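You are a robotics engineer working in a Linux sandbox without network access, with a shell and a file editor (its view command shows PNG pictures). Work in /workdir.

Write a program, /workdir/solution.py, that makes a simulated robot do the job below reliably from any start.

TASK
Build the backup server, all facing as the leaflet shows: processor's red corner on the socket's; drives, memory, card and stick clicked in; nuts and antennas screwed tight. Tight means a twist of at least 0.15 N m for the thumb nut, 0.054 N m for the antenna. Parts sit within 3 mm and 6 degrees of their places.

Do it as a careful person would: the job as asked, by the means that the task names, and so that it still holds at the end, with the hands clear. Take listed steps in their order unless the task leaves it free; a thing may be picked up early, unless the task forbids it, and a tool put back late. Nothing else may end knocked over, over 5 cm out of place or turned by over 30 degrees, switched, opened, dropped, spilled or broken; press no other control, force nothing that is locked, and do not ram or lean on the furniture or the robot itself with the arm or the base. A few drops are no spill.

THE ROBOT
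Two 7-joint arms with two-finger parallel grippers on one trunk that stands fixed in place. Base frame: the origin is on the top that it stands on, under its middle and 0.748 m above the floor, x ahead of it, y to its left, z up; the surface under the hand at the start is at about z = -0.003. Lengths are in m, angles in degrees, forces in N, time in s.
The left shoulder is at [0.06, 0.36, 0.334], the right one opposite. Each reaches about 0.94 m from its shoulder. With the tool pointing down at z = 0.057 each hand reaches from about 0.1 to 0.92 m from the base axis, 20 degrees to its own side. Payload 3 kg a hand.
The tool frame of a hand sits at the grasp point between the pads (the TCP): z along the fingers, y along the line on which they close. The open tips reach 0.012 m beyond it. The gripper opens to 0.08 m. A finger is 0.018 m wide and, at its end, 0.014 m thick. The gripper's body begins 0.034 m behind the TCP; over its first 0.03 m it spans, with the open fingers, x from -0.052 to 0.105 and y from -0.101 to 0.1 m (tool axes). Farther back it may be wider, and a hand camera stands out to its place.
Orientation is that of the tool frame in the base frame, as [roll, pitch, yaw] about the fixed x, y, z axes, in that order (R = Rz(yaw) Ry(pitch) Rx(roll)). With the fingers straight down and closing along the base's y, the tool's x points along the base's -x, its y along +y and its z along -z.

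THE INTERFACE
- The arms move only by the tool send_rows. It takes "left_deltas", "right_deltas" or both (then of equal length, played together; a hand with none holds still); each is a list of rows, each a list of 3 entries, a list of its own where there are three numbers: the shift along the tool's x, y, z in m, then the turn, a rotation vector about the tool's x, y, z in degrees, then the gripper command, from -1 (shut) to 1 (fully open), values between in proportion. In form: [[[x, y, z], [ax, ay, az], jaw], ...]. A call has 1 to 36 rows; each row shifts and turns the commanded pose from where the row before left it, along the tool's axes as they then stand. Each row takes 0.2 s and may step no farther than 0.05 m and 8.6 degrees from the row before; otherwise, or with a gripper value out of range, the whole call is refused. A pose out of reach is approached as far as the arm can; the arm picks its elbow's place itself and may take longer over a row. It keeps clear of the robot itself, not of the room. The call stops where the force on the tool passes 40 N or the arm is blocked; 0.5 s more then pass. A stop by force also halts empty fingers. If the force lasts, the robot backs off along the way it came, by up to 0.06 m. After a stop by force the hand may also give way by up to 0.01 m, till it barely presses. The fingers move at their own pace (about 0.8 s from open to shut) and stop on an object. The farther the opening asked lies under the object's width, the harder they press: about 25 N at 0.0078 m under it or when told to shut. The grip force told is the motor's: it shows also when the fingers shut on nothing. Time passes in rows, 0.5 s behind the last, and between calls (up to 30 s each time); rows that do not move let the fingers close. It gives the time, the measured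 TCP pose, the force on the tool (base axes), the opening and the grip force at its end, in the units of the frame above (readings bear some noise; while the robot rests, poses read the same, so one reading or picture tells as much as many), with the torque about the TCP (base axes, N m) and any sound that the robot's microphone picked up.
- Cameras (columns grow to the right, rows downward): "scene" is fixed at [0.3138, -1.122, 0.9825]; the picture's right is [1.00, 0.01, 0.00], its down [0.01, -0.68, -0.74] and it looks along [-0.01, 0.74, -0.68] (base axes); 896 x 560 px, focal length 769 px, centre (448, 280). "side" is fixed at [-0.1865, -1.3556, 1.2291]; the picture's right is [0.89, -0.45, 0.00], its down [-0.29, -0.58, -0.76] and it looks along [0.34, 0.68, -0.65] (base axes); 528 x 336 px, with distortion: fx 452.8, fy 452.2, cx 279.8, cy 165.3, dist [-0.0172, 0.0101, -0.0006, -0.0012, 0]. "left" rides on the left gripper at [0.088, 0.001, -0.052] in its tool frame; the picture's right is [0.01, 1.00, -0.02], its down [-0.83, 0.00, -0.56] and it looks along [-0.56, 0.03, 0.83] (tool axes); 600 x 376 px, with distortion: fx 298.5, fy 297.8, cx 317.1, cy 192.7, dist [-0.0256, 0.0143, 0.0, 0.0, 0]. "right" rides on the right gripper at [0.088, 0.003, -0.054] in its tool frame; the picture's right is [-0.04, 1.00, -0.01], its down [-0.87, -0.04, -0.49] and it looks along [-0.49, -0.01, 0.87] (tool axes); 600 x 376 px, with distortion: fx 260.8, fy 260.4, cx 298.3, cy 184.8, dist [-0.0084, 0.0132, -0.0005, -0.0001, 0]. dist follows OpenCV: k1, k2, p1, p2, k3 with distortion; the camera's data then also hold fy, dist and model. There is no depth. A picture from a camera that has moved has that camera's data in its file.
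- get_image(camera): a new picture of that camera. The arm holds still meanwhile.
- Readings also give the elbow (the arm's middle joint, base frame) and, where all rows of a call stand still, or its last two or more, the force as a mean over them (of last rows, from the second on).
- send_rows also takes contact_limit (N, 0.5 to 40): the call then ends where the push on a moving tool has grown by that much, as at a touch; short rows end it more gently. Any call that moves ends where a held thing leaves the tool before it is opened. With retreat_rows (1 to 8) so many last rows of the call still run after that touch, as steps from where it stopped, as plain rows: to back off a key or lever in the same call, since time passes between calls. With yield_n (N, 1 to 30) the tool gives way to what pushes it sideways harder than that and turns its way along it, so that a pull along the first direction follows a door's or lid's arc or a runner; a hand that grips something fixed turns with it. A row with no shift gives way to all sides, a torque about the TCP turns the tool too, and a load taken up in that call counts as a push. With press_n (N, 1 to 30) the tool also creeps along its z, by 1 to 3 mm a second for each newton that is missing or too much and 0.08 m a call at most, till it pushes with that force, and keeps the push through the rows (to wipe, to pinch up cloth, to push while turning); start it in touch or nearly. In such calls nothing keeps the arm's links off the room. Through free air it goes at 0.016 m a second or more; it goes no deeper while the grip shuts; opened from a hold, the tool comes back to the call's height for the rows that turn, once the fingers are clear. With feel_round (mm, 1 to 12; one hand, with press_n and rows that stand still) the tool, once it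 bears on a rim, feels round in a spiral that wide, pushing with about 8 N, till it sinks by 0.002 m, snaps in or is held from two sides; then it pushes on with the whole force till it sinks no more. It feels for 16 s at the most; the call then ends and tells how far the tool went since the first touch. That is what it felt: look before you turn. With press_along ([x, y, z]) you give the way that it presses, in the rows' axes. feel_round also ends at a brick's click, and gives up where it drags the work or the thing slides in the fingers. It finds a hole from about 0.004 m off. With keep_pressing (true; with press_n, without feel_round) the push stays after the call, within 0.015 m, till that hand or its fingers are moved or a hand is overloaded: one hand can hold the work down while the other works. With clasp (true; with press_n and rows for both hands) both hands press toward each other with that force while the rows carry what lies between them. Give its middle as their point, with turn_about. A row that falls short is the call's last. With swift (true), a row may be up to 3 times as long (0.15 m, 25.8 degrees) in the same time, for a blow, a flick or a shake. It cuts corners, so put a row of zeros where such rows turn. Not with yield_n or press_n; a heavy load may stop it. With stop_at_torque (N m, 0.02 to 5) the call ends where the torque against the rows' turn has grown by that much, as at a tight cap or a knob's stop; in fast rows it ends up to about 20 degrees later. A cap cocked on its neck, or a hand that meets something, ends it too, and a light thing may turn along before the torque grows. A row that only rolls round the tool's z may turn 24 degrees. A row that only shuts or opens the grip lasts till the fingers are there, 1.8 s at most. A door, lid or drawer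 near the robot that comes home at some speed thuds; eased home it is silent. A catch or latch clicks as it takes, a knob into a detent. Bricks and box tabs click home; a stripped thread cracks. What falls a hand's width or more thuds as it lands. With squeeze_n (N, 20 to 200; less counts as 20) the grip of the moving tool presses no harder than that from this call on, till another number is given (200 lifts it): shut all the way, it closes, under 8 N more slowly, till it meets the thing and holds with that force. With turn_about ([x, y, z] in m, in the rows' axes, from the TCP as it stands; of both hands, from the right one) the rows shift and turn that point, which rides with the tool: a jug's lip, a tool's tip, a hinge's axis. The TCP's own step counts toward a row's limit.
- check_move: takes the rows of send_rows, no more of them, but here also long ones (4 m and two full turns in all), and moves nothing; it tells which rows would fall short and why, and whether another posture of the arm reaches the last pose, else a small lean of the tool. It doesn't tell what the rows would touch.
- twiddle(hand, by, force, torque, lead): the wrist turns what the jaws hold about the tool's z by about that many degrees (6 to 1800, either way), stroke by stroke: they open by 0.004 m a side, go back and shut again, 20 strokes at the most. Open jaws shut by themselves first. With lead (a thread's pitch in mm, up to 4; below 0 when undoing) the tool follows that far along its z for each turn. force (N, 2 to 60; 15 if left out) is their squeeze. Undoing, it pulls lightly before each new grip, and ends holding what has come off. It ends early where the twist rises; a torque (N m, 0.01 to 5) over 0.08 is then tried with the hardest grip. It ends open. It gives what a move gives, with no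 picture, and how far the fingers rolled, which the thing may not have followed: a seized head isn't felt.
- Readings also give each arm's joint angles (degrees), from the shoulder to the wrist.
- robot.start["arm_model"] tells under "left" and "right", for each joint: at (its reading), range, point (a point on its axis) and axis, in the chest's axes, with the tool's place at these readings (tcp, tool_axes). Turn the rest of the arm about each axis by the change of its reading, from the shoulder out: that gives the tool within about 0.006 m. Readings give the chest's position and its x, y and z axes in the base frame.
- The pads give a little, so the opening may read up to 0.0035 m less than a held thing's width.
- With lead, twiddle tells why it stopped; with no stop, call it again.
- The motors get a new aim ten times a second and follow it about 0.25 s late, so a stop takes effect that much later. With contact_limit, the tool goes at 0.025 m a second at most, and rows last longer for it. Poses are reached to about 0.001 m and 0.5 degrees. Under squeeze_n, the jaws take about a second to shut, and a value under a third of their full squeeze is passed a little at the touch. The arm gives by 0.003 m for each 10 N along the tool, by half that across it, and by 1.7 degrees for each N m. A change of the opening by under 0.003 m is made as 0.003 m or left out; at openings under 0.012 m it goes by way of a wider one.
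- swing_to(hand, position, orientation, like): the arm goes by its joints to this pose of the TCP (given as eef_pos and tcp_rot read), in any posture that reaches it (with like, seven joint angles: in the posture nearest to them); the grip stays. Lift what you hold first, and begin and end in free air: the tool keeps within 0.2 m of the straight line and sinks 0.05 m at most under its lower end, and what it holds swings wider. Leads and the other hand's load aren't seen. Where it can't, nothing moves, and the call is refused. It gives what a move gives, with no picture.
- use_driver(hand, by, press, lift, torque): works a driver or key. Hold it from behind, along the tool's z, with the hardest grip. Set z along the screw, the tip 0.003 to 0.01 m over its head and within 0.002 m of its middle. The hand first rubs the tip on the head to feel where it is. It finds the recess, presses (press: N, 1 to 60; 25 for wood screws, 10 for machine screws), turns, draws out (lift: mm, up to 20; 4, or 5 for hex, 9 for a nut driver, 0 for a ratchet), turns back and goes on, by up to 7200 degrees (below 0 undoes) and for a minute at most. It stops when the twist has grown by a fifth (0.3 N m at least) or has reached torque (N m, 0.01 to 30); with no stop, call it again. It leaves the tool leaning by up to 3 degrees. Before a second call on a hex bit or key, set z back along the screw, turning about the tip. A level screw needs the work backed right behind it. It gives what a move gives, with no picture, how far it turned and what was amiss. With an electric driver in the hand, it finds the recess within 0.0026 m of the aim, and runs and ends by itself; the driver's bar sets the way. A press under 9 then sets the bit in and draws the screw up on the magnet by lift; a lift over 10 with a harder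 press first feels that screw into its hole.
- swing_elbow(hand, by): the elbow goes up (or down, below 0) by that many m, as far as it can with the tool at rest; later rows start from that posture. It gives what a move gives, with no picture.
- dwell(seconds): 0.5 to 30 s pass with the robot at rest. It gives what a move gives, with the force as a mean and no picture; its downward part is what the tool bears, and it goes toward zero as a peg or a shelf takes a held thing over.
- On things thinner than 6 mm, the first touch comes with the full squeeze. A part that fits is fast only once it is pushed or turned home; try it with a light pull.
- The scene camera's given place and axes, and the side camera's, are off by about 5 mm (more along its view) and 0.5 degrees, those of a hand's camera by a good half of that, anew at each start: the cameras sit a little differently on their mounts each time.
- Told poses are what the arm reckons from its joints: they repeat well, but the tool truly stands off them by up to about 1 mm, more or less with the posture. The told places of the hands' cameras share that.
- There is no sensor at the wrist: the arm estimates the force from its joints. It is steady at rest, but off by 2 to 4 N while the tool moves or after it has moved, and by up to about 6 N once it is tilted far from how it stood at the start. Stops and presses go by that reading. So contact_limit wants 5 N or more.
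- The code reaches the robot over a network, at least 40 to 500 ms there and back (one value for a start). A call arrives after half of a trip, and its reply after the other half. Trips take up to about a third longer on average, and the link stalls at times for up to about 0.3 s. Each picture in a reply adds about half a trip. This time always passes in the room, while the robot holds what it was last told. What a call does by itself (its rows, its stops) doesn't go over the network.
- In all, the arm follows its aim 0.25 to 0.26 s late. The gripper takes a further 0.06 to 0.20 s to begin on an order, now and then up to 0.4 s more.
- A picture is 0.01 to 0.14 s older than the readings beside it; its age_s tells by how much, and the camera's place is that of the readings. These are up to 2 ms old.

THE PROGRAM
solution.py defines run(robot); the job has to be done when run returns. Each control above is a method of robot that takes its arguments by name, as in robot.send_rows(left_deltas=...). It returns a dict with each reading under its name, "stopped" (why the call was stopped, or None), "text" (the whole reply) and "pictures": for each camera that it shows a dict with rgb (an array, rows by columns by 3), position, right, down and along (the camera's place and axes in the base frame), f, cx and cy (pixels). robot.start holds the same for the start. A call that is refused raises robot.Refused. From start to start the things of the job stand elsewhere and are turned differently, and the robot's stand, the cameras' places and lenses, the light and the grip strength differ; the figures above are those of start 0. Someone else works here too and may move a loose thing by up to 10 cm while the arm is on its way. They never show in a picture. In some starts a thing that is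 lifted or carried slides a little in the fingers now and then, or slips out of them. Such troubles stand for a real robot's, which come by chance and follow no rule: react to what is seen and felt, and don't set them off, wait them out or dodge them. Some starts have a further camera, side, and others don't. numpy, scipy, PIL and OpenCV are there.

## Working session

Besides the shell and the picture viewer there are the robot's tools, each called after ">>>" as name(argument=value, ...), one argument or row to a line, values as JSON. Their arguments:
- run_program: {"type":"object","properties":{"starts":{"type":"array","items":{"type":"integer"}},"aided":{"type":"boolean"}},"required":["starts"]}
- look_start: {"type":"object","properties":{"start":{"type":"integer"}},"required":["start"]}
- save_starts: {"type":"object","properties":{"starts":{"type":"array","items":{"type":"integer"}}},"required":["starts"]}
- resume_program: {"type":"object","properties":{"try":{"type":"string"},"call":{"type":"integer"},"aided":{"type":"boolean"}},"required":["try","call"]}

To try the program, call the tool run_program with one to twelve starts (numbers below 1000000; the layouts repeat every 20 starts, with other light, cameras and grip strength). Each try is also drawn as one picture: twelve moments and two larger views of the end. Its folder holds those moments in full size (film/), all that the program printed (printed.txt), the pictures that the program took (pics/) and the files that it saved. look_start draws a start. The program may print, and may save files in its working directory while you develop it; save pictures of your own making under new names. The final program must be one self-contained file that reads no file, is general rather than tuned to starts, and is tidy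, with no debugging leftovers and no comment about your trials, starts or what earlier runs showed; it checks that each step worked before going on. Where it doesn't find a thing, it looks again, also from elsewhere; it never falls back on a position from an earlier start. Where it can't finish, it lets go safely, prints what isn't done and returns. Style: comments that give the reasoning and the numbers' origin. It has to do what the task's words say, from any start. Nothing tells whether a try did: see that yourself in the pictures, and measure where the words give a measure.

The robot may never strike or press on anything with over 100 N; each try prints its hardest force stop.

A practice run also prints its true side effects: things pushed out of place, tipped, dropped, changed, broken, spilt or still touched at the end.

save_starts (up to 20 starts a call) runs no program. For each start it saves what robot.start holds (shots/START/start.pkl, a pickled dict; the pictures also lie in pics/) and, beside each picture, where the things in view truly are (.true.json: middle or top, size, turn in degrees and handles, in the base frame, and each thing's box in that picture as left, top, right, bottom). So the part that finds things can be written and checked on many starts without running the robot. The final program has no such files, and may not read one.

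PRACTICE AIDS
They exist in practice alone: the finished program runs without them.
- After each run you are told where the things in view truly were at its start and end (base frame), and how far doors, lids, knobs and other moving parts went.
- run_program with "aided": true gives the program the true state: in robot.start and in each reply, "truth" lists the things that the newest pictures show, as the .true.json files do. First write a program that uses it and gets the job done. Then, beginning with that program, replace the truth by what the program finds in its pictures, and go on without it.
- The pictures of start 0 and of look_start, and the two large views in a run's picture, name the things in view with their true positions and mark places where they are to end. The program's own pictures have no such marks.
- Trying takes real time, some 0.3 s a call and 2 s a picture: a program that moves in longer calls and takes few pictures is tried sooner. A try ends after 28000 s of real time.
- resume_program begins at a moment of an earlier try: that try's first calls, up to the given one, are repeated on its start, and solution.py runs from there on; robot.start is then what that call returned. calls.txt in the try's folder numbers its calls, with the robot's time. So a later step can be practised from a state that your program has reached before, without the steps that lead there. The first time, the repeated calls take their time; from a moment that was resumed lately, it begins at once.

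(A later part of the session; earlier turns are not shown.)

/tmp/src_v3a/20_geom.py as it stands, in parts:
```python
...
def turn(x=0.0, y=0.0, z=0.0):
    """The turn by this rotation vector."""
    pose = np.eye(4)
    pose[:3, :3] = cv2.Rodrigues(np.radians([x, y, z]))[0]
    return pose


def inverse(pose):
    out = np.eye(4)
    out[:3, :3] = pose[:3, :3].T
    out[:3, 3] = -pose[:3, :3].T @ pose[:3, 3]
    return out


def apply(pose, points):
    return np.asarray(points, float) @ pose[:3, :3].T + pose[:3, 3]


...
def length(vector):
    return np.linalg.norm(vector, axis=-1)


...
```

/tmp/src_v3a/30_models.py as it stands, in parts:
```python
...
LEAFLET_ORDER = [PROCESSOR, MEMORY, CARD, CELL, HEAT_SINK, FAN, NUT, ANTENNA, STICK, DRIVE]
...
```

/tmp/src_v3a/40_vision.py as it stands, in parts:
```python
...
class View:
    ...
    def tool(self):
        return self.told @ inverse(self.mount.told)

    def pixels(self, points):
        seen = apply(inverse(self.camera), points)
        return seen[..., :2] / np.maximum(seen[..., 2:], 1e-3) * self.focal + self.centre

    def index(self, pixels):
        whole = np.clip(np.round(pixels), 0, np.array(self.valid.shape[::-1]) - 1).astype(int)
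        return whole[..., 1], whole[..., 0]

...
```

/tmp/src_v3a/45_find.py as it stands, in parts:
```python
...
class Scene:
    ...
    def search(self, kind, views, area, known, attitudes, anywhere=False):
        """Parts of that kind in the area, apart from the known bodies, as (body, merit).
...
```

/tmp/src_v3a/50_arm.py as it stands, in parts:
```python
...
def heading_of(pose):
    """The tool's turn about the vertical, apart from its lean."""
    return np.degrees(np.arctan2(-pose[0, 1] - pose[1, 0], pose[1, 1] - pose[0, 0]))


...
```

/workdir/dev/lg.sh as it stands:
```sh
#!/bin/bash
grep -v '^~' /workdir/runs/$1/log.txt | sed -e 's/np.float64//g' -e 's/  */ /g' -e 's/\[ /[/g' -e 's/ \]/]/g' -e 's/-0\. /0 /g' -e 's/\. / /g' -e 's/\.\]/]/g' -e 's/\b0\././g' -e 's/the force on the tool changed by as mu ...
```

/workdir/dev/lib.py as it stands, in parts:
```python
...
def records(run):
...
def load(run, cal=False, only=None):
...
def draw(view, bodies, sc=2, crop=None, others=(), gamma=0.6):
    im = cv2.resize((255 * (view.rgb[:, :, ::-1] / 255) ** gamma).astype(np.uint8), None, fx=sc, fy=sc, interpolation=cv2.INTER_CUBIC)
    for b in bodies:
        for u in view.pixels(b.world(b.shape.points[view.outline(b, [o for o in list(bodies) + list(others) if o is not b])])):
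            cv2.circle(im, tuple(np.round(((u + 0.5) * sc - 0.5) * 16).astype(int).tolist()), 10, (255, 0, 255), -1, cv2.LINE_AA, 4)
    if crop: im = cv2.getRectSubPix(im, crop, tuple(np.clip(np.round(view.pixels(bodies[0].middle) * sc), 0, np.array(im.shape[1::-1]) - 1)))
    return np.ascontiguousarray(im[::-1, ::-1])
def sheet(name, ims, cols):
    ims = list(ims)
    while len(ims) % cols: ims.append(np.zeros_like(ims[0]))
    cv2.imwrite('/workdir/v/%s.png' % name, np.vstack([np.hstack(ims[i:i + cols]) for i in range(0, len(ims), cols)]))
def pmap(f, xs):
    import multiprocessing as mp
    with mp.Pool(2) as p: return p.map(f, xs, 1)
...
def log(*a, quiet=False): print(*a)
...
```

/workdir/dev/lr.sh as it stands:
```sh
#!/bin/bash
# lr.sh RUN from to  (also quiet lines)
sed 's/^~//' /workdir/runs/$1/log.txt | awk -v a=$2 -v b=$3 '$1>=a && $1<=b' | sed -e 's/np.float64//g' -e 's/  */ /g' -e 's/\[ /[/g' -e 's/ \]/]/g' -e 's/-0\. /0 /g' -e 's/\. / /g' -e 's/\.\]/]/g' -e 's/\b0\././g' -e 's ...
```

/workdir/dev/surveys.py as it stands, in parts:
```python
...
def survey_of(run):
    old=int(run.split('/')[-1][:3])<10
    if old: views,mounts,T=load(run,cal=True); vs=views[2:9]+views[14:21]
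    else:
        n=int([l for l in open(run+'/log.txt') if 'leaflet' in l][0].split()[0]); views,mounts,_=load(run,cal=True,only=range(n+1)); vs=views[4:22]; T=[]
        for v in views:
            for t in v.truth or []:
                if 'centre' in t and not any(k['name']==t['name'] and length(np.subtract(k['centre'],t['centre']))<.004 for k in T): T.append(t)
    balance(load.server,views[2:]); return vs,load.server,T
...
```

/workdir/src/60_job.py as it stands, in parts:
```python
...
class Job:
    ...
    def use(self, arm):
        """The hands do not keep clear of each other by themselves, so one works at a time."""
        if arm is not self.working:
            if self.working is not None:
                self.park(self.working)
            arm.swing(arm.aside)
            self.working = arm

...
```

```bash
cd /workdir && cat > dev/raw.py <<'EOF'
import sys,pickle,numpy as np
run,a,b=sys.argv[1],int(sys.argv[2]),int(sys.argv[3]); only=sys.argv[4] if len(sys.argv)>4 else ''
f=open('/workdir/runs/%s/rec.pk'%run,'rb'); n=-1; base=None
F=lambda v,d=1:' '.join(('%.'+str(d)+'f')%x for x in v)
while n<b:
    name,kw,r=pickle.load(f)
    if not isinstance(r,dict):
        if n>=a: print(r[:150])
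        continue
    n+=1
    if n<a or 'time' not in r or name in('get_image','check_move'): continue
    h=kw.get('hand') or ('left' if 'left_deltas' in kw else 'right'); p=np.array(r[h+'_eef_pos'])*1e3
    if only=='c' and 'contact_limit' not in kw: continue
    if base is None: base=p.round(); print('base',base,h,r[h+'_tcp_rot'],F(r[h+'_joint angles'],0))
    s=r['stopped'] or ''; s='T' if 'as was asked' in s else s.replace('stopped in row ','').replace(' hand)','')[:150 if only=='v' else 50]
    print(n,name[:2]+'c'*('contact_limit' in kw),F(p-base),'|',F(r[h+'_force'],0),'|',F([r[h+'_gripper_width']*1e3]),s,r.get('heard') or '',(F(r[h+'_joint angles'],0)+' '+' '.join(str(v)[:170] for k,v in r.items() if 'short' in k)) if only=='v' else '')
EOF
python3 dev/raw.py 020_start45 152 156; python3 dev/raw.py 020_start45 186 200 c; python3 dev/raw.py 020_start45 226 240; dev/lr.sh 020_start46 101 215 230 | grep -v STOP | cut -c1-200; python3 dev/raw.py 020_start46 122 136 c
```

```text
base [407. -66.  52.] right [179.9, 9.8, -95.1] -4 25 34 146 -38 9 -21
152 se 0.1 -0.3 0.5 | 0 0 0 | 62.7   
153 sec 0.6 -0.5 -12.1 | -1 1 2 | 62.7 T  
154 sec 0.6 -0.5 -12.3 | -0 1 1 | 62.7 T  
155 se 0.6 -0.5 -12.4 | -1 -0 5 | 62.7   
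156 se 0.6 -0.5 -12.4 | -2 -1 10 | 62.7   
base [410. -40.  39.] right [180.0, 0.2, -95.4] -1 30 36 138 -47 24 -9
187 sec -0.2 0.4 0.2 | -4 -2 12 | 63.3   
189 sec -0.4 0.3 0.4 | -1 -2 10 | 63.3   
191 sec -0.7 -1.0 2.1 | 0 -0 1 | 63.3 T  
193 sec 0.1 0.2 2.2 | -0 -0 0 | 63.3 T  
195 sec -1.0 -0.1 1.9 | -0 -1 2 | 63.3 T  
197 sec 0.2 -0.5 1.9 | -1 -1 1 | 63.3 T  
199 sec -0.7 1.7 1.6 | -1 -2 1 | 63.3 T  
base [409. -41.  46.] right [-179.9, 0.1, -95.3] 0 29 36 138 -44 24 -11
226 se 0.0 0.4 -0.2 | -0 -2 -0 | 63.3   
227 sec -0.1 0.8 -7.3 | -2 -2 10 | 63.3   
228 sec -0.3 1.0 -7.3 | -0 0 0 | 63.3 T  
229 se -0.4 0.3 -7.5 | -1 0 3 | 63.3   
230 se -0.6 0.3 -7.5 | -3 -1 7 | 63.3   
231 se -0.6 0.5 -7.5 | 0 1 4 | 63.3   
232 se -0.6 0.8 -7.6 | -5 -2 13 | 63.3   
233 se -0.6 0.9 -7.7 | 1 3 7 | 63.3   
234 se -0.6 1.1 -7.9 | -2 -3 14 | 63.3   
235 se -0.7 1.3 -8.1 | -3 -3 20 | 63.3   
236 se -0.7 1.3 -8.5 | -5 -2 19 | 63.3   
237 se -0.9 1.3 -9.2 | -2 -3 21 | 63.3   
238 se -1.0 1.5 -9.9 | -2 -2 19 | 63.3   
239 se -0.9 1.6 -10.4 | -6 -7 33 | 63.3   
240 se -1.0 1.4 -11.0 | 2 1 17 | 63.3   
113 located 2 [-.1 .6 0 0 0 -1.6] .75 .27 0 [.1 -.7 -.5] [.93, -.0, -.0, -.0]
116 pre .83 [.1 -.7 -.5]
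118 width 37.4 38.5 27.6 [-.5 -.5 .2]
121 server 1 [-.1 .1 0 0 0 -0] .78
123 server 2 [-.1 .1 .2 0 0 -0] .75
213 not entered [.7 -.4 -1.3] [.9 0 -1.3] [-.5 -.8 .2] [.7 0 -1.3] [-.7 -.5 -1.1] [.2 -.4 -1.1] [-.5 .4 -1.2] [-.6 -.3 -1.1]
213 TROUBLE it does not enter its seat
215 == processor [389 64 43] 380s
base [389.  64.  36.] right [-179.9, 0.4, -27.3] 4 43 45 124 -54 36 -64
125 sec -0.1 0.5 -0.3 | -4 -2 11 | 37.3   
127 sec -0.4 0.2 -0.3 | -5 -2 11 | 37.3   
129 sec 1.0 0.4 1.2 | -1 -0 1 | 37.3 T  
131 sec -0.3 0.1 -0.3 | -2 -2 8 | 37.3   
133 sec 1.1 0.0 -0.1 | -4 -3 11 | 37.3   
135 sec 0.3 0.3 -0.1 | -1 -0 -0 | 37.3 5 (right: the force on the tool passed its limit a  
```

```bash
cd /workdir && cat > dev/held.py <<'EOF'
exec(open('/workdir/dev/lib.py').read())
run='/workdir/runs/'+sys.argv[1]; name=sys.argv[2]; a,b=map(int,sys.argv[3:5])
views,mounts,T=load(run,cal=True,only=range(a,b+1)); ims=[]
for v in views:
    ts=[t for t in v.truth or [] if t['name']==name and 'centre' in t]; S=[t for t in v.truth or [] if t['name']=='backup server']
    if ts:
        t=min(ts,key=lambda t:length(np.array(t['centre'])*1e3-v.tool[:3,3]))
        print(v.n,'in tool',apply(inverse(v.tool),np.array(t['centre'])*1e3).round(1),'yaw',t['yaw'],'tilt',t['tilt'],'tool',v.tool[:3,3].round(1),round(heading_of(v.tool),1),S and S[0]['yaw'])
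    im=draw(v,[],2); c=v.pixels(apply(v.tool,[0,0,20]))*2; im=cv2.getRectSubPix(im,(440,340),(im.shape[1]-c[0],im.shape[0]-c[1])); ims.append(im)
sheet('a',ims[-4:] if len(sys.argv)<6 else ims[-2:],2)
EOF
python3 dev/held.py 020_start46 processor 116 222
```

```text
116 in tool [-0.4 -0.3 25. ] yaw -11.0 tilt 0 tool [309.7 268.5  43. ] -10.9 152.0
121 in tool [0.4 0.8 9.4] yaw 153.0 tilt 0 tool [389.   63.9 164.4] 152.2 152.0
123 in tool [1.2 0.3 9.3] yaw 153.0 tilt 0 tool [389.1  63.9  52.3] 152.2 152.0
217 in tool [ 0.5 -0.2  7.9] yaw 153.0 tilt 0 tool [389.5  64.  164.9] 152.4 152.0
219 in tool [ 0.6 -0.1  8. ] yaw 153.0 tilt 0 tool [389.4  64.2  53. ] 152.5 152.0
```

View /workdir/v/a.png

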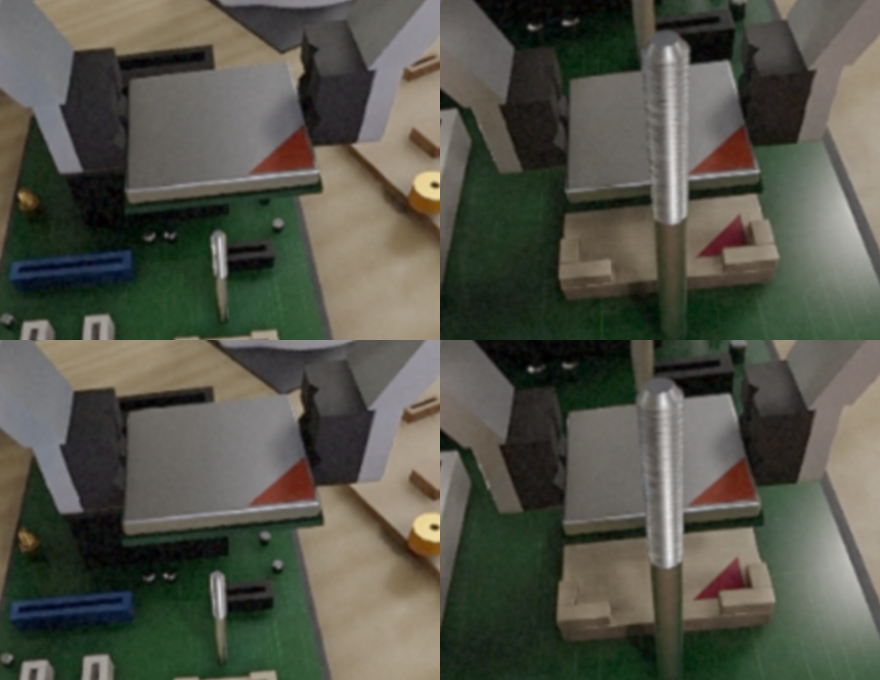

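```bash
cd /workdir && cat > dev/pmap.py <<'EOF'
exec(open('/workdir/dev/lib.py').read())
import matplotlib; matplotlib.use('Agg'); import matplotlib.pyplot as plt
import re
items=[]
for run in sys.argv[1:]:
    run='/workdir/runs/'+run; R=[r for r in records(run) if isinstance(r[2],dict)]; seen=set()
    for l in open(run+'/log.txt'):
        m=re.match(r'~?(\d+) +(==|server 2|entered|not entered)(.*)',l)
        if not m: continue
        n=int(m[1])
        if m[2]=='==': cur=m[3].split(' [')[0].strip()
        elif m[2][0]=='s': a=n
        else:
            first=np.array(re.search(r'\[([^\]]*)\]',m[3])[1].split(),float); P=[]
            for name,kw,r in R[a:n+1]:
                if 'contact_limit' in kw:
                    h='left' if 'left_deltas' in kw else 'right'; P.append(np.array(r[h+'_eef_pos'])*1e3)
            k=[k for k in LEAFLET_ORDER if k.name==cur][0]; S=pickle.load(open(run+'/cal.pk','rb'))[0]@turn(z=k.yaw)
            P=(np.array(P)-P[0])@S[:3,:3]+first
            if len(P)>5 and cur not in seen: items.append((run[-2:]+' '+cur+' %d'%n,P)); seen.add(cur)
            else: print(run[-2:],cur[:6],len(P),P[:,2].round(1)[-3:],end='; ') if P[-1,2]>-4.5 and len(P)<6 else 0
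print(len(items))
fig,ax=plt.subplots(2,min(len(items),4),figsize=(13,6),squeeze=False)
for (t,P),a,b in zip(items,*ax):
    a.scatter(P[:,0],P[:,1],c=P[:,2],s=60); a.set_title(t); a.set_aspect(1); b.plot(P[:,2],'.-')
plt.tight_layout(); plt.savefig('/workdir/v/a.png',dpi=70)
EOF
python3 dev/pmap.py 020_start45 020_start46 020_start48 020_start51 020_start56 020_start59 2>&1 | tail -3 | cut -c1-900
```

```text
    import matplotlib; matplotlib.use('Agg'); import matplotlib.pyplot as plt
    ^^^^^^^^^^^^^^^^^
ModuleNotFoundError: No module named 'matplotlib'
```

View /workdir/v/a.png

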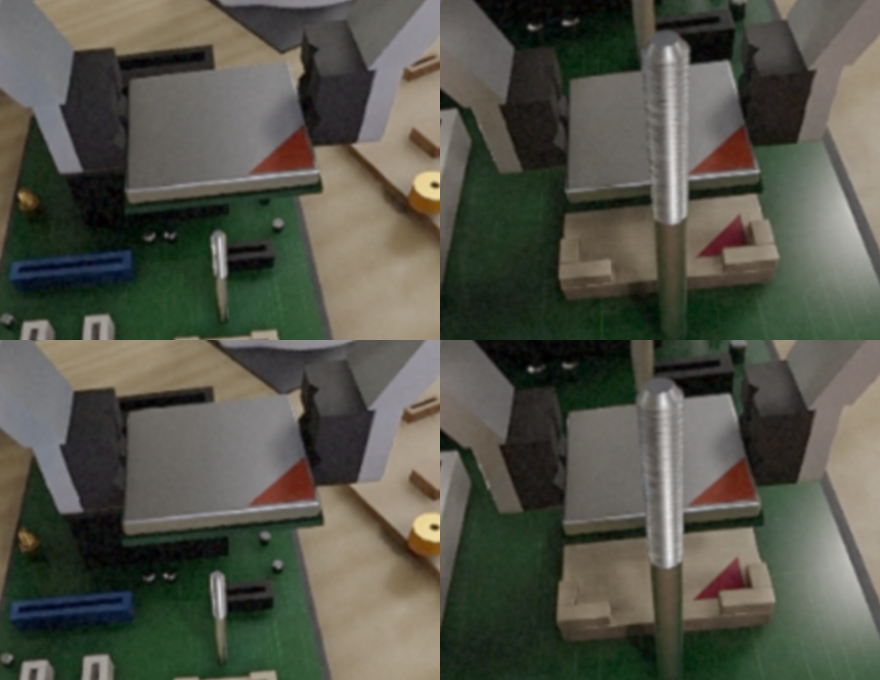

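```bash
cd /workdir && python3 - <<'EOF'
s=open('/workdir/dev/pmap.py').read()
s=s.replace("import matplotlib; matplotlib.use('Agg'); import matplotlib.pyplot as plt\n","")
s=s[:s.index('fig,ax')]+'''ims=[]
for t,P in items[:4]:
    im=np.full((420,420,3),255,np.uint8); cv2.putText(im,t,(5,14),0,.5,(0,0,0)); cv2.circle(im,(210,210),70,(200,200,200))
    for x,y,h in P: cv2.putText(im,'%.1f'%h,(int(197+70*x),int(214-70*y)),0,.38,(0,0,220) if h<-.8 else (0,0,0),1,cv2.LINE_AA)
    ims.append(im)
if ims: sheet('a',ims,len(ims))
'''
open('/workdir/dev/pmap.py','w').write(s)
EOF
python3 dev/pmap.py 020_start45 020_start46 020_start48 020_start51 020_start56 020_start59 2>&1 | tail -3 | cut -c1-1200
```

```text
    k=[k for k in LEAFLET_ORDER if k.name==cur][0]; S=pickle.load(open(run+'/cal.pk','rb'))[0]@turn(z=k.yaw)
      ~~~~~~~~~~~~~~~~~~~~~~~~~~~~~~~~~~~~~~~~~^^^
IndexError: list index out of range
```

View /workdir/v/a.png

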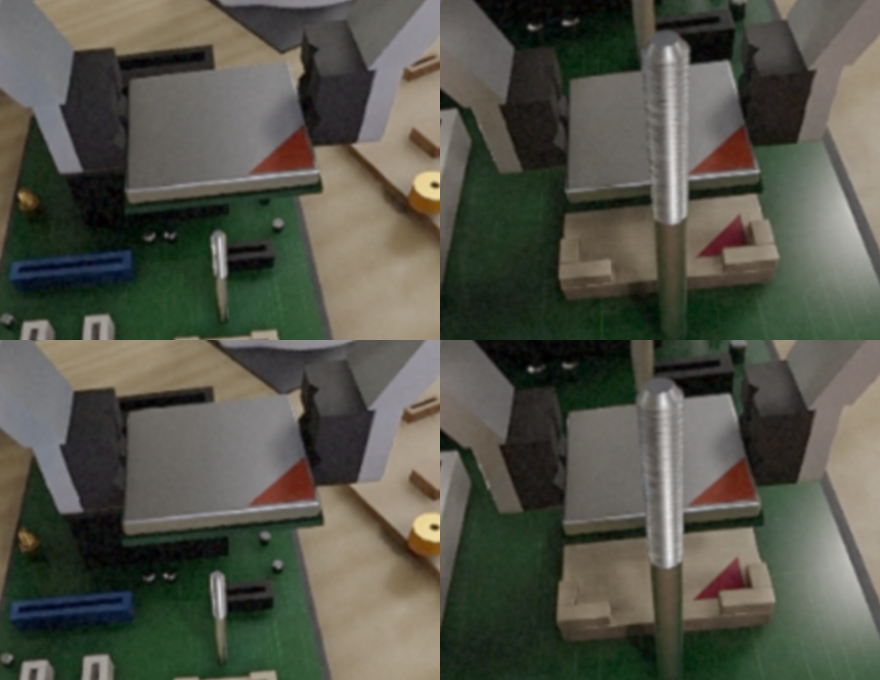

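```bash
cd /workdir && sed -i "s/cur=m\[3\].split(' \[')\[0\].strip()/cur=m[3].split(' [')[0].split(' None')[0].strip()/" dev/pmap.py && python3 dev/pmap.py 020_start45 020_start46 020_start48 020_start51 020_start56 020_start59 2>&1 | tail -3 | cut -c1-1200
```

```text
45 proces 1 [-2.7]; 45 memory 1 [-2.5]; 45 boot s 5 [-0.1 -0.1 -4.2]; 48 memory 2 [-2.4 -2.5]; 48 networ 1 [-2.6]; 48 boot s 1 [-4.4]; 51 proces 1 [-3.2]; 51 memory 3 [-2.3 -2.3 -2.7]; 51 boot s 1 [-3.7]; 56 proces 1 [-3.2]; 56 memory 4 [-2.5 -2.3 -2.7]; 56 memory 1 [-2.8]; 56 networ 2 [-2.4 -2.6]; 56 thumb  1 [-3.1]; 59 proces 1 [-2.9]; 59 networ 5 [-2.1  0.8 -1.7]; 59 boot s 2 [ 0.1 -3.9]; 9
```

View /workdir/v/a.png

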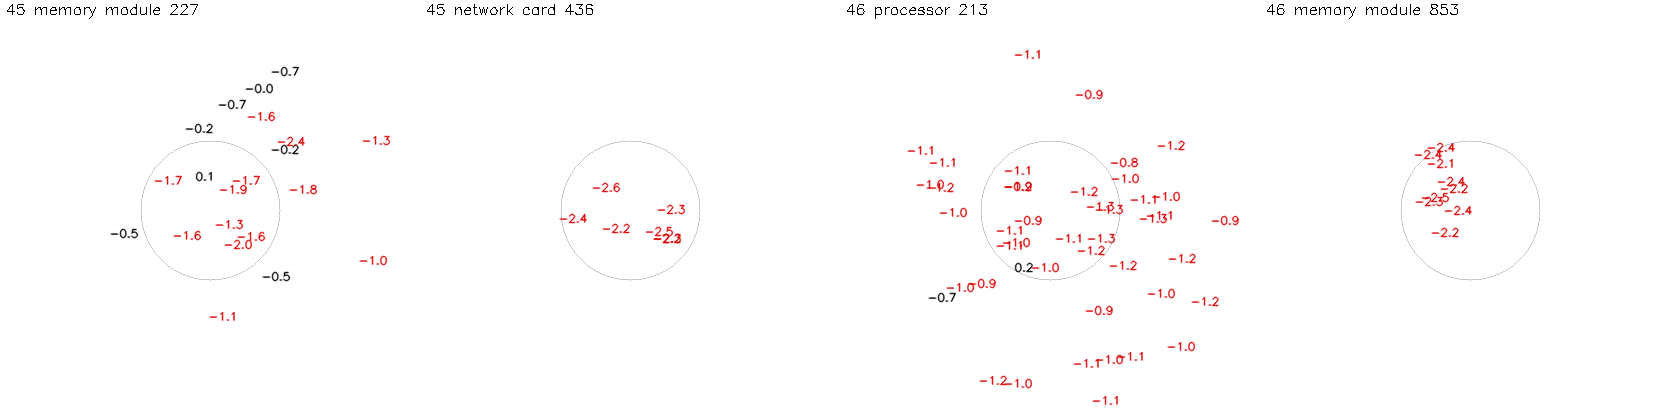

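```bash
cd /workdir
python3 dev/raw.py 020_start48 123 137 c; python3 dev/raw.py 020_start45 453 456 v; python3 dev/raw.py 020_start51 382 384 v; for s in 45 46 48 51 56 59; do echo $s $(grep -h "twiddle\|== thumb\|== ant" runs/020_start$s/log.txt | sed -e 's/.*== \(.\).*/|\1/' -e 's/.*twiddle \[ *[^ ]* *[^ ]* *\([^ ]*\).*\] *[0-9.]* */h\1:/' -e 's/the twist at the wrist rose to the torqu */T/' -e 's/it turns too hard[a-z ,]*/HARD/' -e 's/the grip shut on nothing */NONE/' | uniq | tr '\n' ' '); done
```

```text
base [ 392. -114.   36.] right [179.7, 0.3, 178.2] -5 24 32 148 -49 16 74
124 sec 0.2 0.2 0.3 | 1 0 0 | 37.8 T  
126 sec 0.4 -0.1 0.3 | 2 1 1 | 37.8 T  
128 sec 0.5 0.2 0.5 | 1 -1 1 | 36.3 T  
130 sec -0.2 -0.6 0.5 | 1 -1 1 | 36.3 T  
132 sec 0.7 0.0 0.4 | 0 -1 2 | 36.3 5 (right: the force on the tool passed its limit a  
134 sec -0.6 -0.3 0.5 | 2 -1 2 | 36.3 6 (right: the force on the tool passed its limit a  
136 sec 0.3 -1.3 0.6 | 1 -1 0 | 36.3 6 (right: the force on the tool passed its limit a  
base [266. 206.  22.] right [-180.0, -20.0, -104.3] -76 -56 141 94 34 66 -25
453 sec -0.3 -0.5 0.1 | 0 0 1 | 15.2   -76 -56 141 94 34 66 -25 
454 se -0.3 -0.5 0.1 | 0 1 1 | 2.1   -76 -56 141 94 34 66 -25 
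455 se -0.1 0.1 23.8 | -0 -1 -1 | 2.1   -75 -54 139 94 34 67 -24 
456 se -0.6 0.2 107.6 | 0 0 0 | 2.1   -87 -38 153 96 15 70 -14 
base [280. 148.  20.] left [-180.0, 0.1, 81.8] 157 -28 -134 159 -88 19 9
382 se -0.5 0.1 -0.5 | -3 -1 1 | 18.5   157 -28 -134 159 -88 19 9 
383 se -1.3 0.1 23.2 | -1 1 -0 | 18.5   138 -32 -115 162 -85 29 4 
384 se -1.1 -0.1 26.3 | -0 1 0 | 18.5   136 -32 -114 162 -84 29 3 
45 |t h2.2:901.0 h0.9:900.0 h0.4:T149.0 |t h1.9:1030.0 h-1.1:900.0 h-2.1:HARD415.0 |t h-0.7:T61.0 |a h0.8:T920.0 |a h0.1:T946.0
46 |t h3.2:1080.0 h1.:1080.0 h-0.5:900.0 h-0.8:HARD286.0 |t
48 |t h4.6:1080.0 h2.2:900.0 h1.4:856.0 h1.1:T2.0 |t h3.3:1090.0 h3.1:T451.0 |a h0.6:721.0 h-0.6:T433.0
51 |t h2.9:551.0 h2.1:600.0 h1.:420.0 h0.5:420.0 h0.7:420.0 h-0.5:420.0 |t h-0.5:T95.0 |a h-1.1:T966.0 |a h-0.6:T951.0
56 |t h2.7:1080.0 h1.7:900.0 h-0.6:T509.0 |t h11.:1040.0 h14.7:900.0 h16.7:900.0 h19.3:NONE360.0 |t |a h0.1:1040.0 h-0.6:T209.0 |a h0.6:1050.0 h-0.2:T209.0
59 |t h-0.1:1100.0 h-3.9:900.0 h-4.5:720.0 h-4.4:NONE41.0 |t |a h-1.4:1030.0 h-1.5:T136.0 |a h0.2:1040.0 h-0.5:T136.0
```

```bash
cd /workdir && wc -l src/* && cat src/50_arm.py
```

```text
    6 src/10_head.py
  209 src/20_geom.py
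  127 src/30_models.py
  244 src/40_vision.py
  275 src/45_find.py
  233 src/50_arm.py
  135 src/55_grip.py
  610 src/60_job.py
 1839 total

# ---------------------------------------------------------------------------------------------
# An arm
# ---------------------------------------------------------------------------------------------

ROW_SHIFT, ROW_TURN, ROWS_A_CALL = 45.0, 8.0, 36     # a little inside the interface's limits
WIDEST = 80.0
WRIST_BEHIND_TCP, WRIST_CRANK = 207.0, 88.0          # from the arm's model
NEAREST = 320.0                                      # of the wrist to the shoulder; the elbow ends at 300
EASY_STRETCH, FULL_STRETCH = 690.0, 718.0            # from the shoulder to the forearm's end
OTHER_SHOULDER = 215.0                               # nearer to it, the wrist meets the other arm
TWIST_MIDDLE = -45.0                                 # the last joint runs from -209 to 119


class Trouble(Exception):
    """Something did not go as planned; the text says what."""


def tool_pose(place, heading=0.0, pitch=0.0):
    """Fingers down. At heading 0 the camera is on the robot's side; a pitch below 0 lifts it."""
    return shift(*place) @ turn(z=heading) @ turn(y=180 - pitch)


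def heading_of(pose):
    """The tool's turn about the vertical, apart from its lean."""
    return np.degrees(np.arctan2(-pose[0, 1] - pose[1, 0], pose[1, 1] - pose[0, 0]))


def line(start, end, step=ROW_SHIFT):
    way, roll = end[:3, 3] - start[:3, 3], rotvec(inverse(start) @ end)
    count = int(max(length(way) / step, length(roll) / ROW_TURN)) + 1
    return [shift(*way * k / count) @ start @ turn(*roll * k / count) for k in range(1, count + 1)]


class Arm:
    def __init__(self, robot, name):
        self.robot, self.name = robot, name
        self.side = 1 if name == 'left' else -1
        self.reply = robot.start
        self.shoulder = 1000 * (np.array(robot.start['chest position']) + robot.start['arm_model'][name]['point'][0])
        self.aside = tool_pose((260, self.side * 690, 340), self.side * 60)
        self.opening, self.heard = WIDEST, ''
        self.aim, self.trust = self.pose, 1
        self.mount = Mount()
        self.look()                                     # tells where the camera sits

    @property
    def pose(self):
        pose = shift(*1000 * np.array(self.reply[self.name + '_eef_pos']))
        pose[:3, :3] = Rotation.from_euler('xyz', self.reply[self.name + '_tcp_rot'], degrees=True).as_matrix()
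        return pose

    @property
    def width(self):
        return 1000 * self.reply[self.name + '_gripper_width']

    @property
    def force(self):
        return np.array(self.reply[self.name + '_force'])

    def call(self, control, **arguments):
        """Use a control. Gives the reason if it was stopped."""
        try:
            self.reply = getattr(self.robot, control)(**arguments)
        except self.robot.Refused as refusal:
            raise Trouble(str(refusal)) from refusal
        self.heard += str(self.reply.get('heard') or '')
        if control != 'send_rows' or self.reply['stopped']:
            self.aim, self.trust = self.pose, 0
        if self.reply['stopped'] and 'asked' not in self.reply['stopped'] or self.reply.get('heard') and 'snap' not in self.reply['heard']: log('  STOP', str(self.reply['stopped'])[:110], self.reply.get('heard'), self.pose[:3, 3].round()) #dev
        return self.reply['stopped']

    def correct_aim(self):
        """Rows start from the commanded pose, which is not told; a free hand stands at it.

        The joints move in least steps, so one reading is some 0.3 mm off, and several are averaged.
        """
        off = inverse(self.aim) @ self.pose
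        self.trust = 1 if (apart(self.aim, self.pose) > (2.5, 1.2)).any() else min(self.trust + 1, 4)
        self.aim = self.aim @ shift(*off[:3, 3] / self.trust) @ turn(*rotvec(off) / self.trust)

    def rows(self, poses, start):
        """One row for each pose, rounded as the robot rounds them so that no error adds up."""
        rows = []
        for pose in poses:
            step = inverse(start) @ pose
            move, roll = step[:3, 3].round(1), rotvec(step).round(1)
            rows.append([(move / 1000).tolist(), roll.tolist(), 2 * self.opening / WIDEST - 1])
            start = start @ shift(*move) @ turn(*roll)
        return rows, start

    def follow(self, poses, step=ROW_SHIFT, free=True, **options):
        """Go through the poses on straight lines. Gives the reason if the arm was stopped."""
        poses = [pose for a, b in zip([self.aim] + poses, poses) for pose in line(a, b, step)]
        for first in range(0, len(poses), ROWS_A_CALL):
            if first and (apart(self.aim, poses[first - 1]) > (4, 0.5)).any():
                return 'the hand fell short'
            rows, aim = self.rows(poses[first:first + ROWS_A_CALL], self.aim)
            stopped = self.call('send_rows', **{self.name + '_deltas': rows}, **options)
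            if stopped:
                return stopped
            self.aim = aim
            if free:
                self.correct_aim()
        return None

    def move(self, poses, step=ROW_SHIFT):
        """Go through free air, and make sure of the arrival."""
        for way in (poses, poses[-1:]):
            stopped = self.follow(way, step)
            off = apart(self.pose, poses[-1]).max()
            if stopped or off > 15:
                break
            if off < 2.5:
                return
        raise Trouble(stopped or 'the hand fell short')

    def rise(self, height):
        """Go straight up. If a joint's end is in the way, the elbow is swung elsewhere first."""
        above = shift(z=height) @ self.aim
        for swing in (0.08, -0.16):
            self.follow([above], 6)
            if apart(self.pose, above).max() < 15:
                return
            self.follow([self.pose])
            self.call('swing_elbow', hand=self.name, by=swing)
        self.move([above], 6)

    def feel_to(self, pose, step, limit):
        """Go straight towards the pose till the push has grown by the limit (N). True at a touch."""
        way = unit((pose - self.aim)[:3, 3])
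        stopped = self.follow([pose], step, free=False, contact_limit=limit)
        if stopped and 'the force on the tool' not in stopped:      # a hard touch may pass 40 N for a moment
            raise Trouble(stopped)
        if stopped and 'as was asked' in stopped:                   # the commanded pose stays on the line
            self.aim, self.trust = shift(*way * (way @ (self.pose - pose)[:3, 3])) @ pose, 1
        return bool(stopped)

    def lean_on(self, pose):
        """Aim at a pose beyond a touch: the arm gives like a spring."""
        stopped = self.follow([pose, pose], 2, free=False)
        if stopped:
            raise Trouble(stopped)

    def swing(self, pose, first_joint=None):
        """Go to the pose with the first joint near that angle; else with the elbow up, where it has most room."""
        bearing = float(np.degrees(self.polar(pose)[0]))
        first_joint = bearing if first_joint is None else first_joint
        angles = Rotation.from_matrix(pose[:3, :3]).as_euler('xyz', degrees=True)
        self.call('swing_to', hand=self.name, position=(pose[:3, 3] / 1000).tolist(), orientation=angles.tolist(),
                  like=[first_joint, -20, bearing - first_joint, 140, 0, 60, 0])

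    def set_jaws(self, opening):
        self.opening = min(opening, WIDEST)
        self.follow([self.aim], free=False)

    def polar(self, pose):
        """A pose as bearing and distance from the shoulder, height, unwrapped heading and lean."""
        place, wrist = pose[:3, 3] - self.shoulder, self.wrist(pose)
        middle = np.degrees(np.arctan2(wrist[1], wrist[0])) + self.side * TWIST_MIDDLE
        heading = middle + wrap(heading_of(pose) - middle)
        lean = rotvec(pose @ inverse(tool_pose(place, heading)))
        return np.r_[np.arctan2(place[1], place[0]), length(place[:2]), pose[2, 3], heading, lean]

    def wrist(self, pose):
        return (pose[:3, 3] - WRIST_BEHIND_TCP * pose[:3, 2] - self.shoulder)[:2]

    def twist(self, pose):
        """About how far the last joint is from the middle of its range."""
        return wrap(heading_of(pose) - np.degrees(np.arctan2(*self.wrist(pose)[::-1])) - self.side * TWIST_MIDDLE)

    def stretch(self, pose):
        """The distance from the shoulder to the forearm's end, which is cranked off the tool's axis."""
        x, y, z = apply(inverse(pose), self.shoulder)
        return np.hypot(np.hypot(x, y) - WRIST_CRANK, z + WRIST_BEHIND_TCP)

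    def strain(self, pose):
        """The level shift that would bring the wrist into easy reach, and clear of the other arm."""
        own = self.wrist(pose)
        other = own + (0, 2 * self.shoulder[1])
        return (unit(own) * (max(NEAREST - length(own), 0) - max(self.stretch(pose) - EASY_STRETCH, 0))
                + unit(other) * max(OTHER_SHOULDER - length(other), 0))

    def effort(self, pose):
        """A cost that grows towards the limits of elbow and last joint."""
        if self.stretch(pose) > FULL_STRETCH:
            return np.inf
        distance, twist = length(self.wrist(pose)), abs(self.twist(pose))
        return (2 * length(self.strain(pose)) + 3 * max(0, 285 - distance)
                + 0.02 * distance + 0.03 * twist + 2 * max(0, twist - 130))

    def eased(self, pose, part=1.0):
        """The pose with the tool leant about the TCP so that the wrist is in easy reach."""
        strain = self.strain(pose)
        lean = part * np.degrees(np.arcsin(min(length(strain) / WRIST_BEHIND_TCP, 0.7)))
        return nudged(pose, np.r_[0, 0, 0, lean * np.cross(UP, np.r_[unit(strain), 0])], pose[:3, 3])

    def route(self, start, end, height=0.0):
        """Up to that height at least, round the shoulder (turning as the last joint allows), and down."""
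        a, b = self.polar(start), self.polar(end)
        corners = [a, *(np.r_[over[:2], max(over[2], height), over[3:]] for over in (a, b)), b]
        poses = []
        for one, other in zip(corners, corners[1:]):
            change = other - one
            way = length([change[0] * max(a[1], b[1]), change[1], change[2]])
            count = int(np.ceil(max(way / ROW_SHIFT, length(change[3:]) / ROW_TURN) * 1.02 - 1e-3))
            for bearing, distance, z, heading, *lean in np.linspace(one, other, count + 1)[1:]:
                place = np.r_[self.shoulder[:2] + distance * np.array([np.cos(bearing), np.sin(bearing)]), z]
                away = min(length(place - pose[:3, 3]) for pose in (start, end))
                poses.append(self.eased(shift(*place) @ turn(*lean) @ tool_pose((0, 0, 0), heading), min(away / 60, 1)))
        return poses or [end]

    def reaches(self, poses):
        """Whether the arm can go through the poses from where it is."""
        picked = [poses[i] for i in sorted(set(np.linspace(len(poses) - 1, 0, ROWS_A_CALL).round().astype(int)))]
        try:
            reply = self.robot.check_move(**{self.name + '_deltas': self.rows(picked, self.aim)[0]})
        except self.robot.Refused:
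            return False
        return 'fall short' not in reply['text']

    def hand(self, pose, opening):
        return [Body(PALM, pose), Body(CAMERA, pose @ self.mount.pose)] + fingers(pose, opening)

    def look(self):
        return View(self.robot.get_image(camera=self.name)['pictures'][self.name], self.mount, self.pose, self.width)

    def viewpoint(self, target, distance, heading, slant):
        """The tool's pose whose camera looks at the target, `slant` degrees off straight down."""
        camera = self.mount.pose
        pose = tool_pose((0, 0, 0), heading, slant - np.degrees(np.arctan2(-camera[0, 2], camera[2, 2])))
        return shift(*target - apply(pose @ camera, [0, 0, distance])) @ pose
```

```bash
cd /workdir && cat src/55_grip.py
```

```text
# ---------------------------------------------------------------------------------------------
# Ways to hold a part
# ---------------------------------------------------------------------------------------------

BETWEEN_PADS = np.stack(np.meshgrid(np.linspace(-8, 8, 7), np.arange(-45, 45.1, 0.25), (-4, 2, 8, 10, 11.5)),
                        axis=-1).reshape(-1, 3)
SIDES = [turn(), turn(x=180), turn(x=90), turn(x=-90), turn(y=90), turn(y=-90)]
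MEETING_PLACE = (380, 0, 330)       # in easy reach of both hands, and over the leaflet's top
HOPELESS = 400                      # of an arm's effort
SCREWING_REACH = 365                # nearer to its shoulder the arm runs into a joint's end while it screws


@dataclass(eq=False)
class Grip:
    """A hand on a part, in the part's frame."""

    arm: Arm
    part: Part
    hold: np.ndarray                # the tool's pose
    lift: np.ndarray                # the shift that takes the fingers off it
    width: float
    opening: float
    cost: float
    seat: np.ndarray = None         # where it goes in the server's frame; None if to the other hand
    screws: bool = False            # whether the wrist can screw it home there

    @property
    def tool(self):
        return self.part.body.pose @ self.hold

    @property
    def hover(self):
        return self.part.body.pose @ shift(*self.lift) @ self.hold

    def hand(self, pose, opening):
        return self.arm.hand(pose @ self.hold, opening)


def grips_at(arms, part, base, headings, pitches, cost=0.0):
    """The grips that have the fingertips at `base`, a pose in the part's frame with z towards the hand."""
    body = part.body.at(np.eye(4))
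    clear = apply(inverse(base), body.corners)[:, 2].max() + 10
    for heading, pitch in itertools.product(headings, pitches):
        over_tips = TIP * np.cos(np.radians(pitch)) + 9 * abs(np.sin(np.radians(pitch)))
        tool = tool_pose((0, 0, over_tips), heading, pitch)
        met = BETWEEN_PADS[body.distance(apply(base @ tool, BETWEEN_PADS)) < 0.1, 1]
        if len(met) and np.ptp(met) < WIDEST - 5:
            tool, width = tool @ shift(y=(met.min() + met.max()) / 2), np.ptp(met)
            # Taken by its ends, a plate is centred where its slot leaves least play; the cell's rim is round.
            poor = 25 * (part.kind.clicks and width < 12) + 50 * (part.kind is CELL and width > 12)
            for arm in arms:
                yield Grip(arm, part, base @ tool, clear * base[:3, 2], width, min(width + 12, WIDEST),
                           cost + 1.2 * abs(pitch) + poor)


def grips_from_top(arms, part, seats, server):
    """The grips with which a part can go into one of the seats; at need higher up, or off a plate's middle."""
    kind, seated = part.kind, part.seat is not None
    for more, along in itertools.product((0, 3), (0, -8, 8, -16, 16) if kind in (MEMORY, CARD, DRIVE) else (0,)):
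        headings = (0, 180) if along else range(0, 360, kind.headings)
        pitches = [0] if kind.tight and seated else range(-60, 61, 15 if kind.tight else 10)
        base = shift(along, 0, kind.tips * server.scale + more)
        cost = 150 * more / (kind.shape.high[2] - kind.tips) + 4 * abs(along)
        for grip, seat in itertools.product(grips_at(arms, part, base, headings, pitches, cost), seats):
            tool = server.pose @ seat @ grip.hold
            reach = length(grip.arm.wrist(tool))
            screws = bool(kind.tight) and lean_of(tool) > 179 and (seated or reach > SCREWING_REACH)
            extra = 0.8 * max(SCREWING_REACH + 60 - reach, 0) if screws else 90 * bool(kind.tight)
            yield replace(grip, seat=seat, screws=screws, cost=grip.cost + grip.arm.effort(tool) + extra)


def grips_from_above(arms, part):
    """The grips that pick a part up however it lies, some off its middle to leave the other hand room."""
    body = part.body
    for side, across in itertools.product(SIDES, (0, 90)):
        if (body.pose @ side)[2, 2] > 0.6:
            frame = shift(*body.shape.middle * body.scale) @ side @ turn(z=across)
            long, _, high = np.ptp(apply(inverse(frame), body.shape.corners), axis=0)
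            depth = min(high * body.scale - 0.3, 20) - high * body.scale / 2
            for along in np.arange(-30, 31, 7.5):               # at 7.5 a pad still covers a round part's middle
                if abs(along) < 0.48 * long:
                    yield from grips_at(arms, part, frame @ shift(along, 0, -depth), (0, 180), range(-45, 46, 15),
                                        0.5 * abs(along))


def with_room(grips, scene):
    """Those grips for which the hand has room where the part is, the easiest first."""
    def cost_of(grip):
        missed = sum((apart(grip.tool, tool) < (10, 25)).all() for tool in grip.part.missed)
        return grip.cost + grip.arm.effort(grip.tool) + 20 * missed

    cramped, rooms = [], {}
    for cost, grip in sorted(((cost_of(grip), grip) for grip in grips), key=lambda pair: pair[0]):
        if cost > HOPELESS:
            break
        for grip.opening in (grip.opening, min(grip.width + 6, WIDEST)):
            key = grip.arm, grip.hold.tobytes(), grip.opening
            if key not in rooms:
                rooms[key] = scene.room(grip.hand(grip.part.body.pose, grip.opening), grip.part)
            grip.note = round(cost), round(rooms[key], 1) #dev
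            if rooms[key] >= (3 if grip.part.seat is None else 1):      # the server is known more exactly
                yield grip
                break
        else:
            cramped += [grip] * int(rooms[key] > 0)
    yield from cramped


def fits_at_seat(grip, scene):
    """Whether the hand has 1.5 mm to spare at the seat; the fingertips alone may come lower than that."""
    hand = grip.hand(scene.server.pose @ grip.seat, grip.width + 5)
    return scene.room([one.at(shift(z=1.5 * (one.shape is FINGER)) @ one.pose) for one in hand], grip.part) > 1.5


def meetings(giver, takers):
    """Each (taker, the part's pose between the hands) that keeps the hands apart, the easiest first."""
    def pose_for(taker, swivel):
        one, other = giver.hold[:3, 2], taker.hold[:3, 2]
        across = unit(other - one + 1e-3) * giver.arm.side      # each hand comes from its own side,
        ahead = unit(np.cross(across, -one - other + 0.05 * (giver.hold[:3, 0] + taker.hold[:3, 0] + 0.1)))
        pose = shift(*-giver.hold[:3, 3])                       # and both alike from above
        pose[:3] = np.array([ahead, across, np.cross(ahead, across)]) @ pose[:3]
        return shift(*MEETING_PLACE) @ turn(z=swivel) @ pose

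    found = []
    for taker in takers:
        giving, taking = giver.hand(np.eye(4), giver.width + 3), taker.hand(np.eye(4), taker.width + 3)
        if giving[0].gap(taking[0]) > 4:
            gap = min(one.gap(other) for one in giving for other in taking)
            for pose in [pose_for(taker, swivel) for swivel in (0, 30, -30) if gap > 1.5]:
                effort = giver.arm.effort(pose @ giver.hold) + taker.arm.effort(pose @ taker.hold)
                found.append((taker.cost + effort - 4 * min(gap, 6), taker, pose))
    return [option[1:] for option in sorted(found, key=lambda option: option[0])]
```

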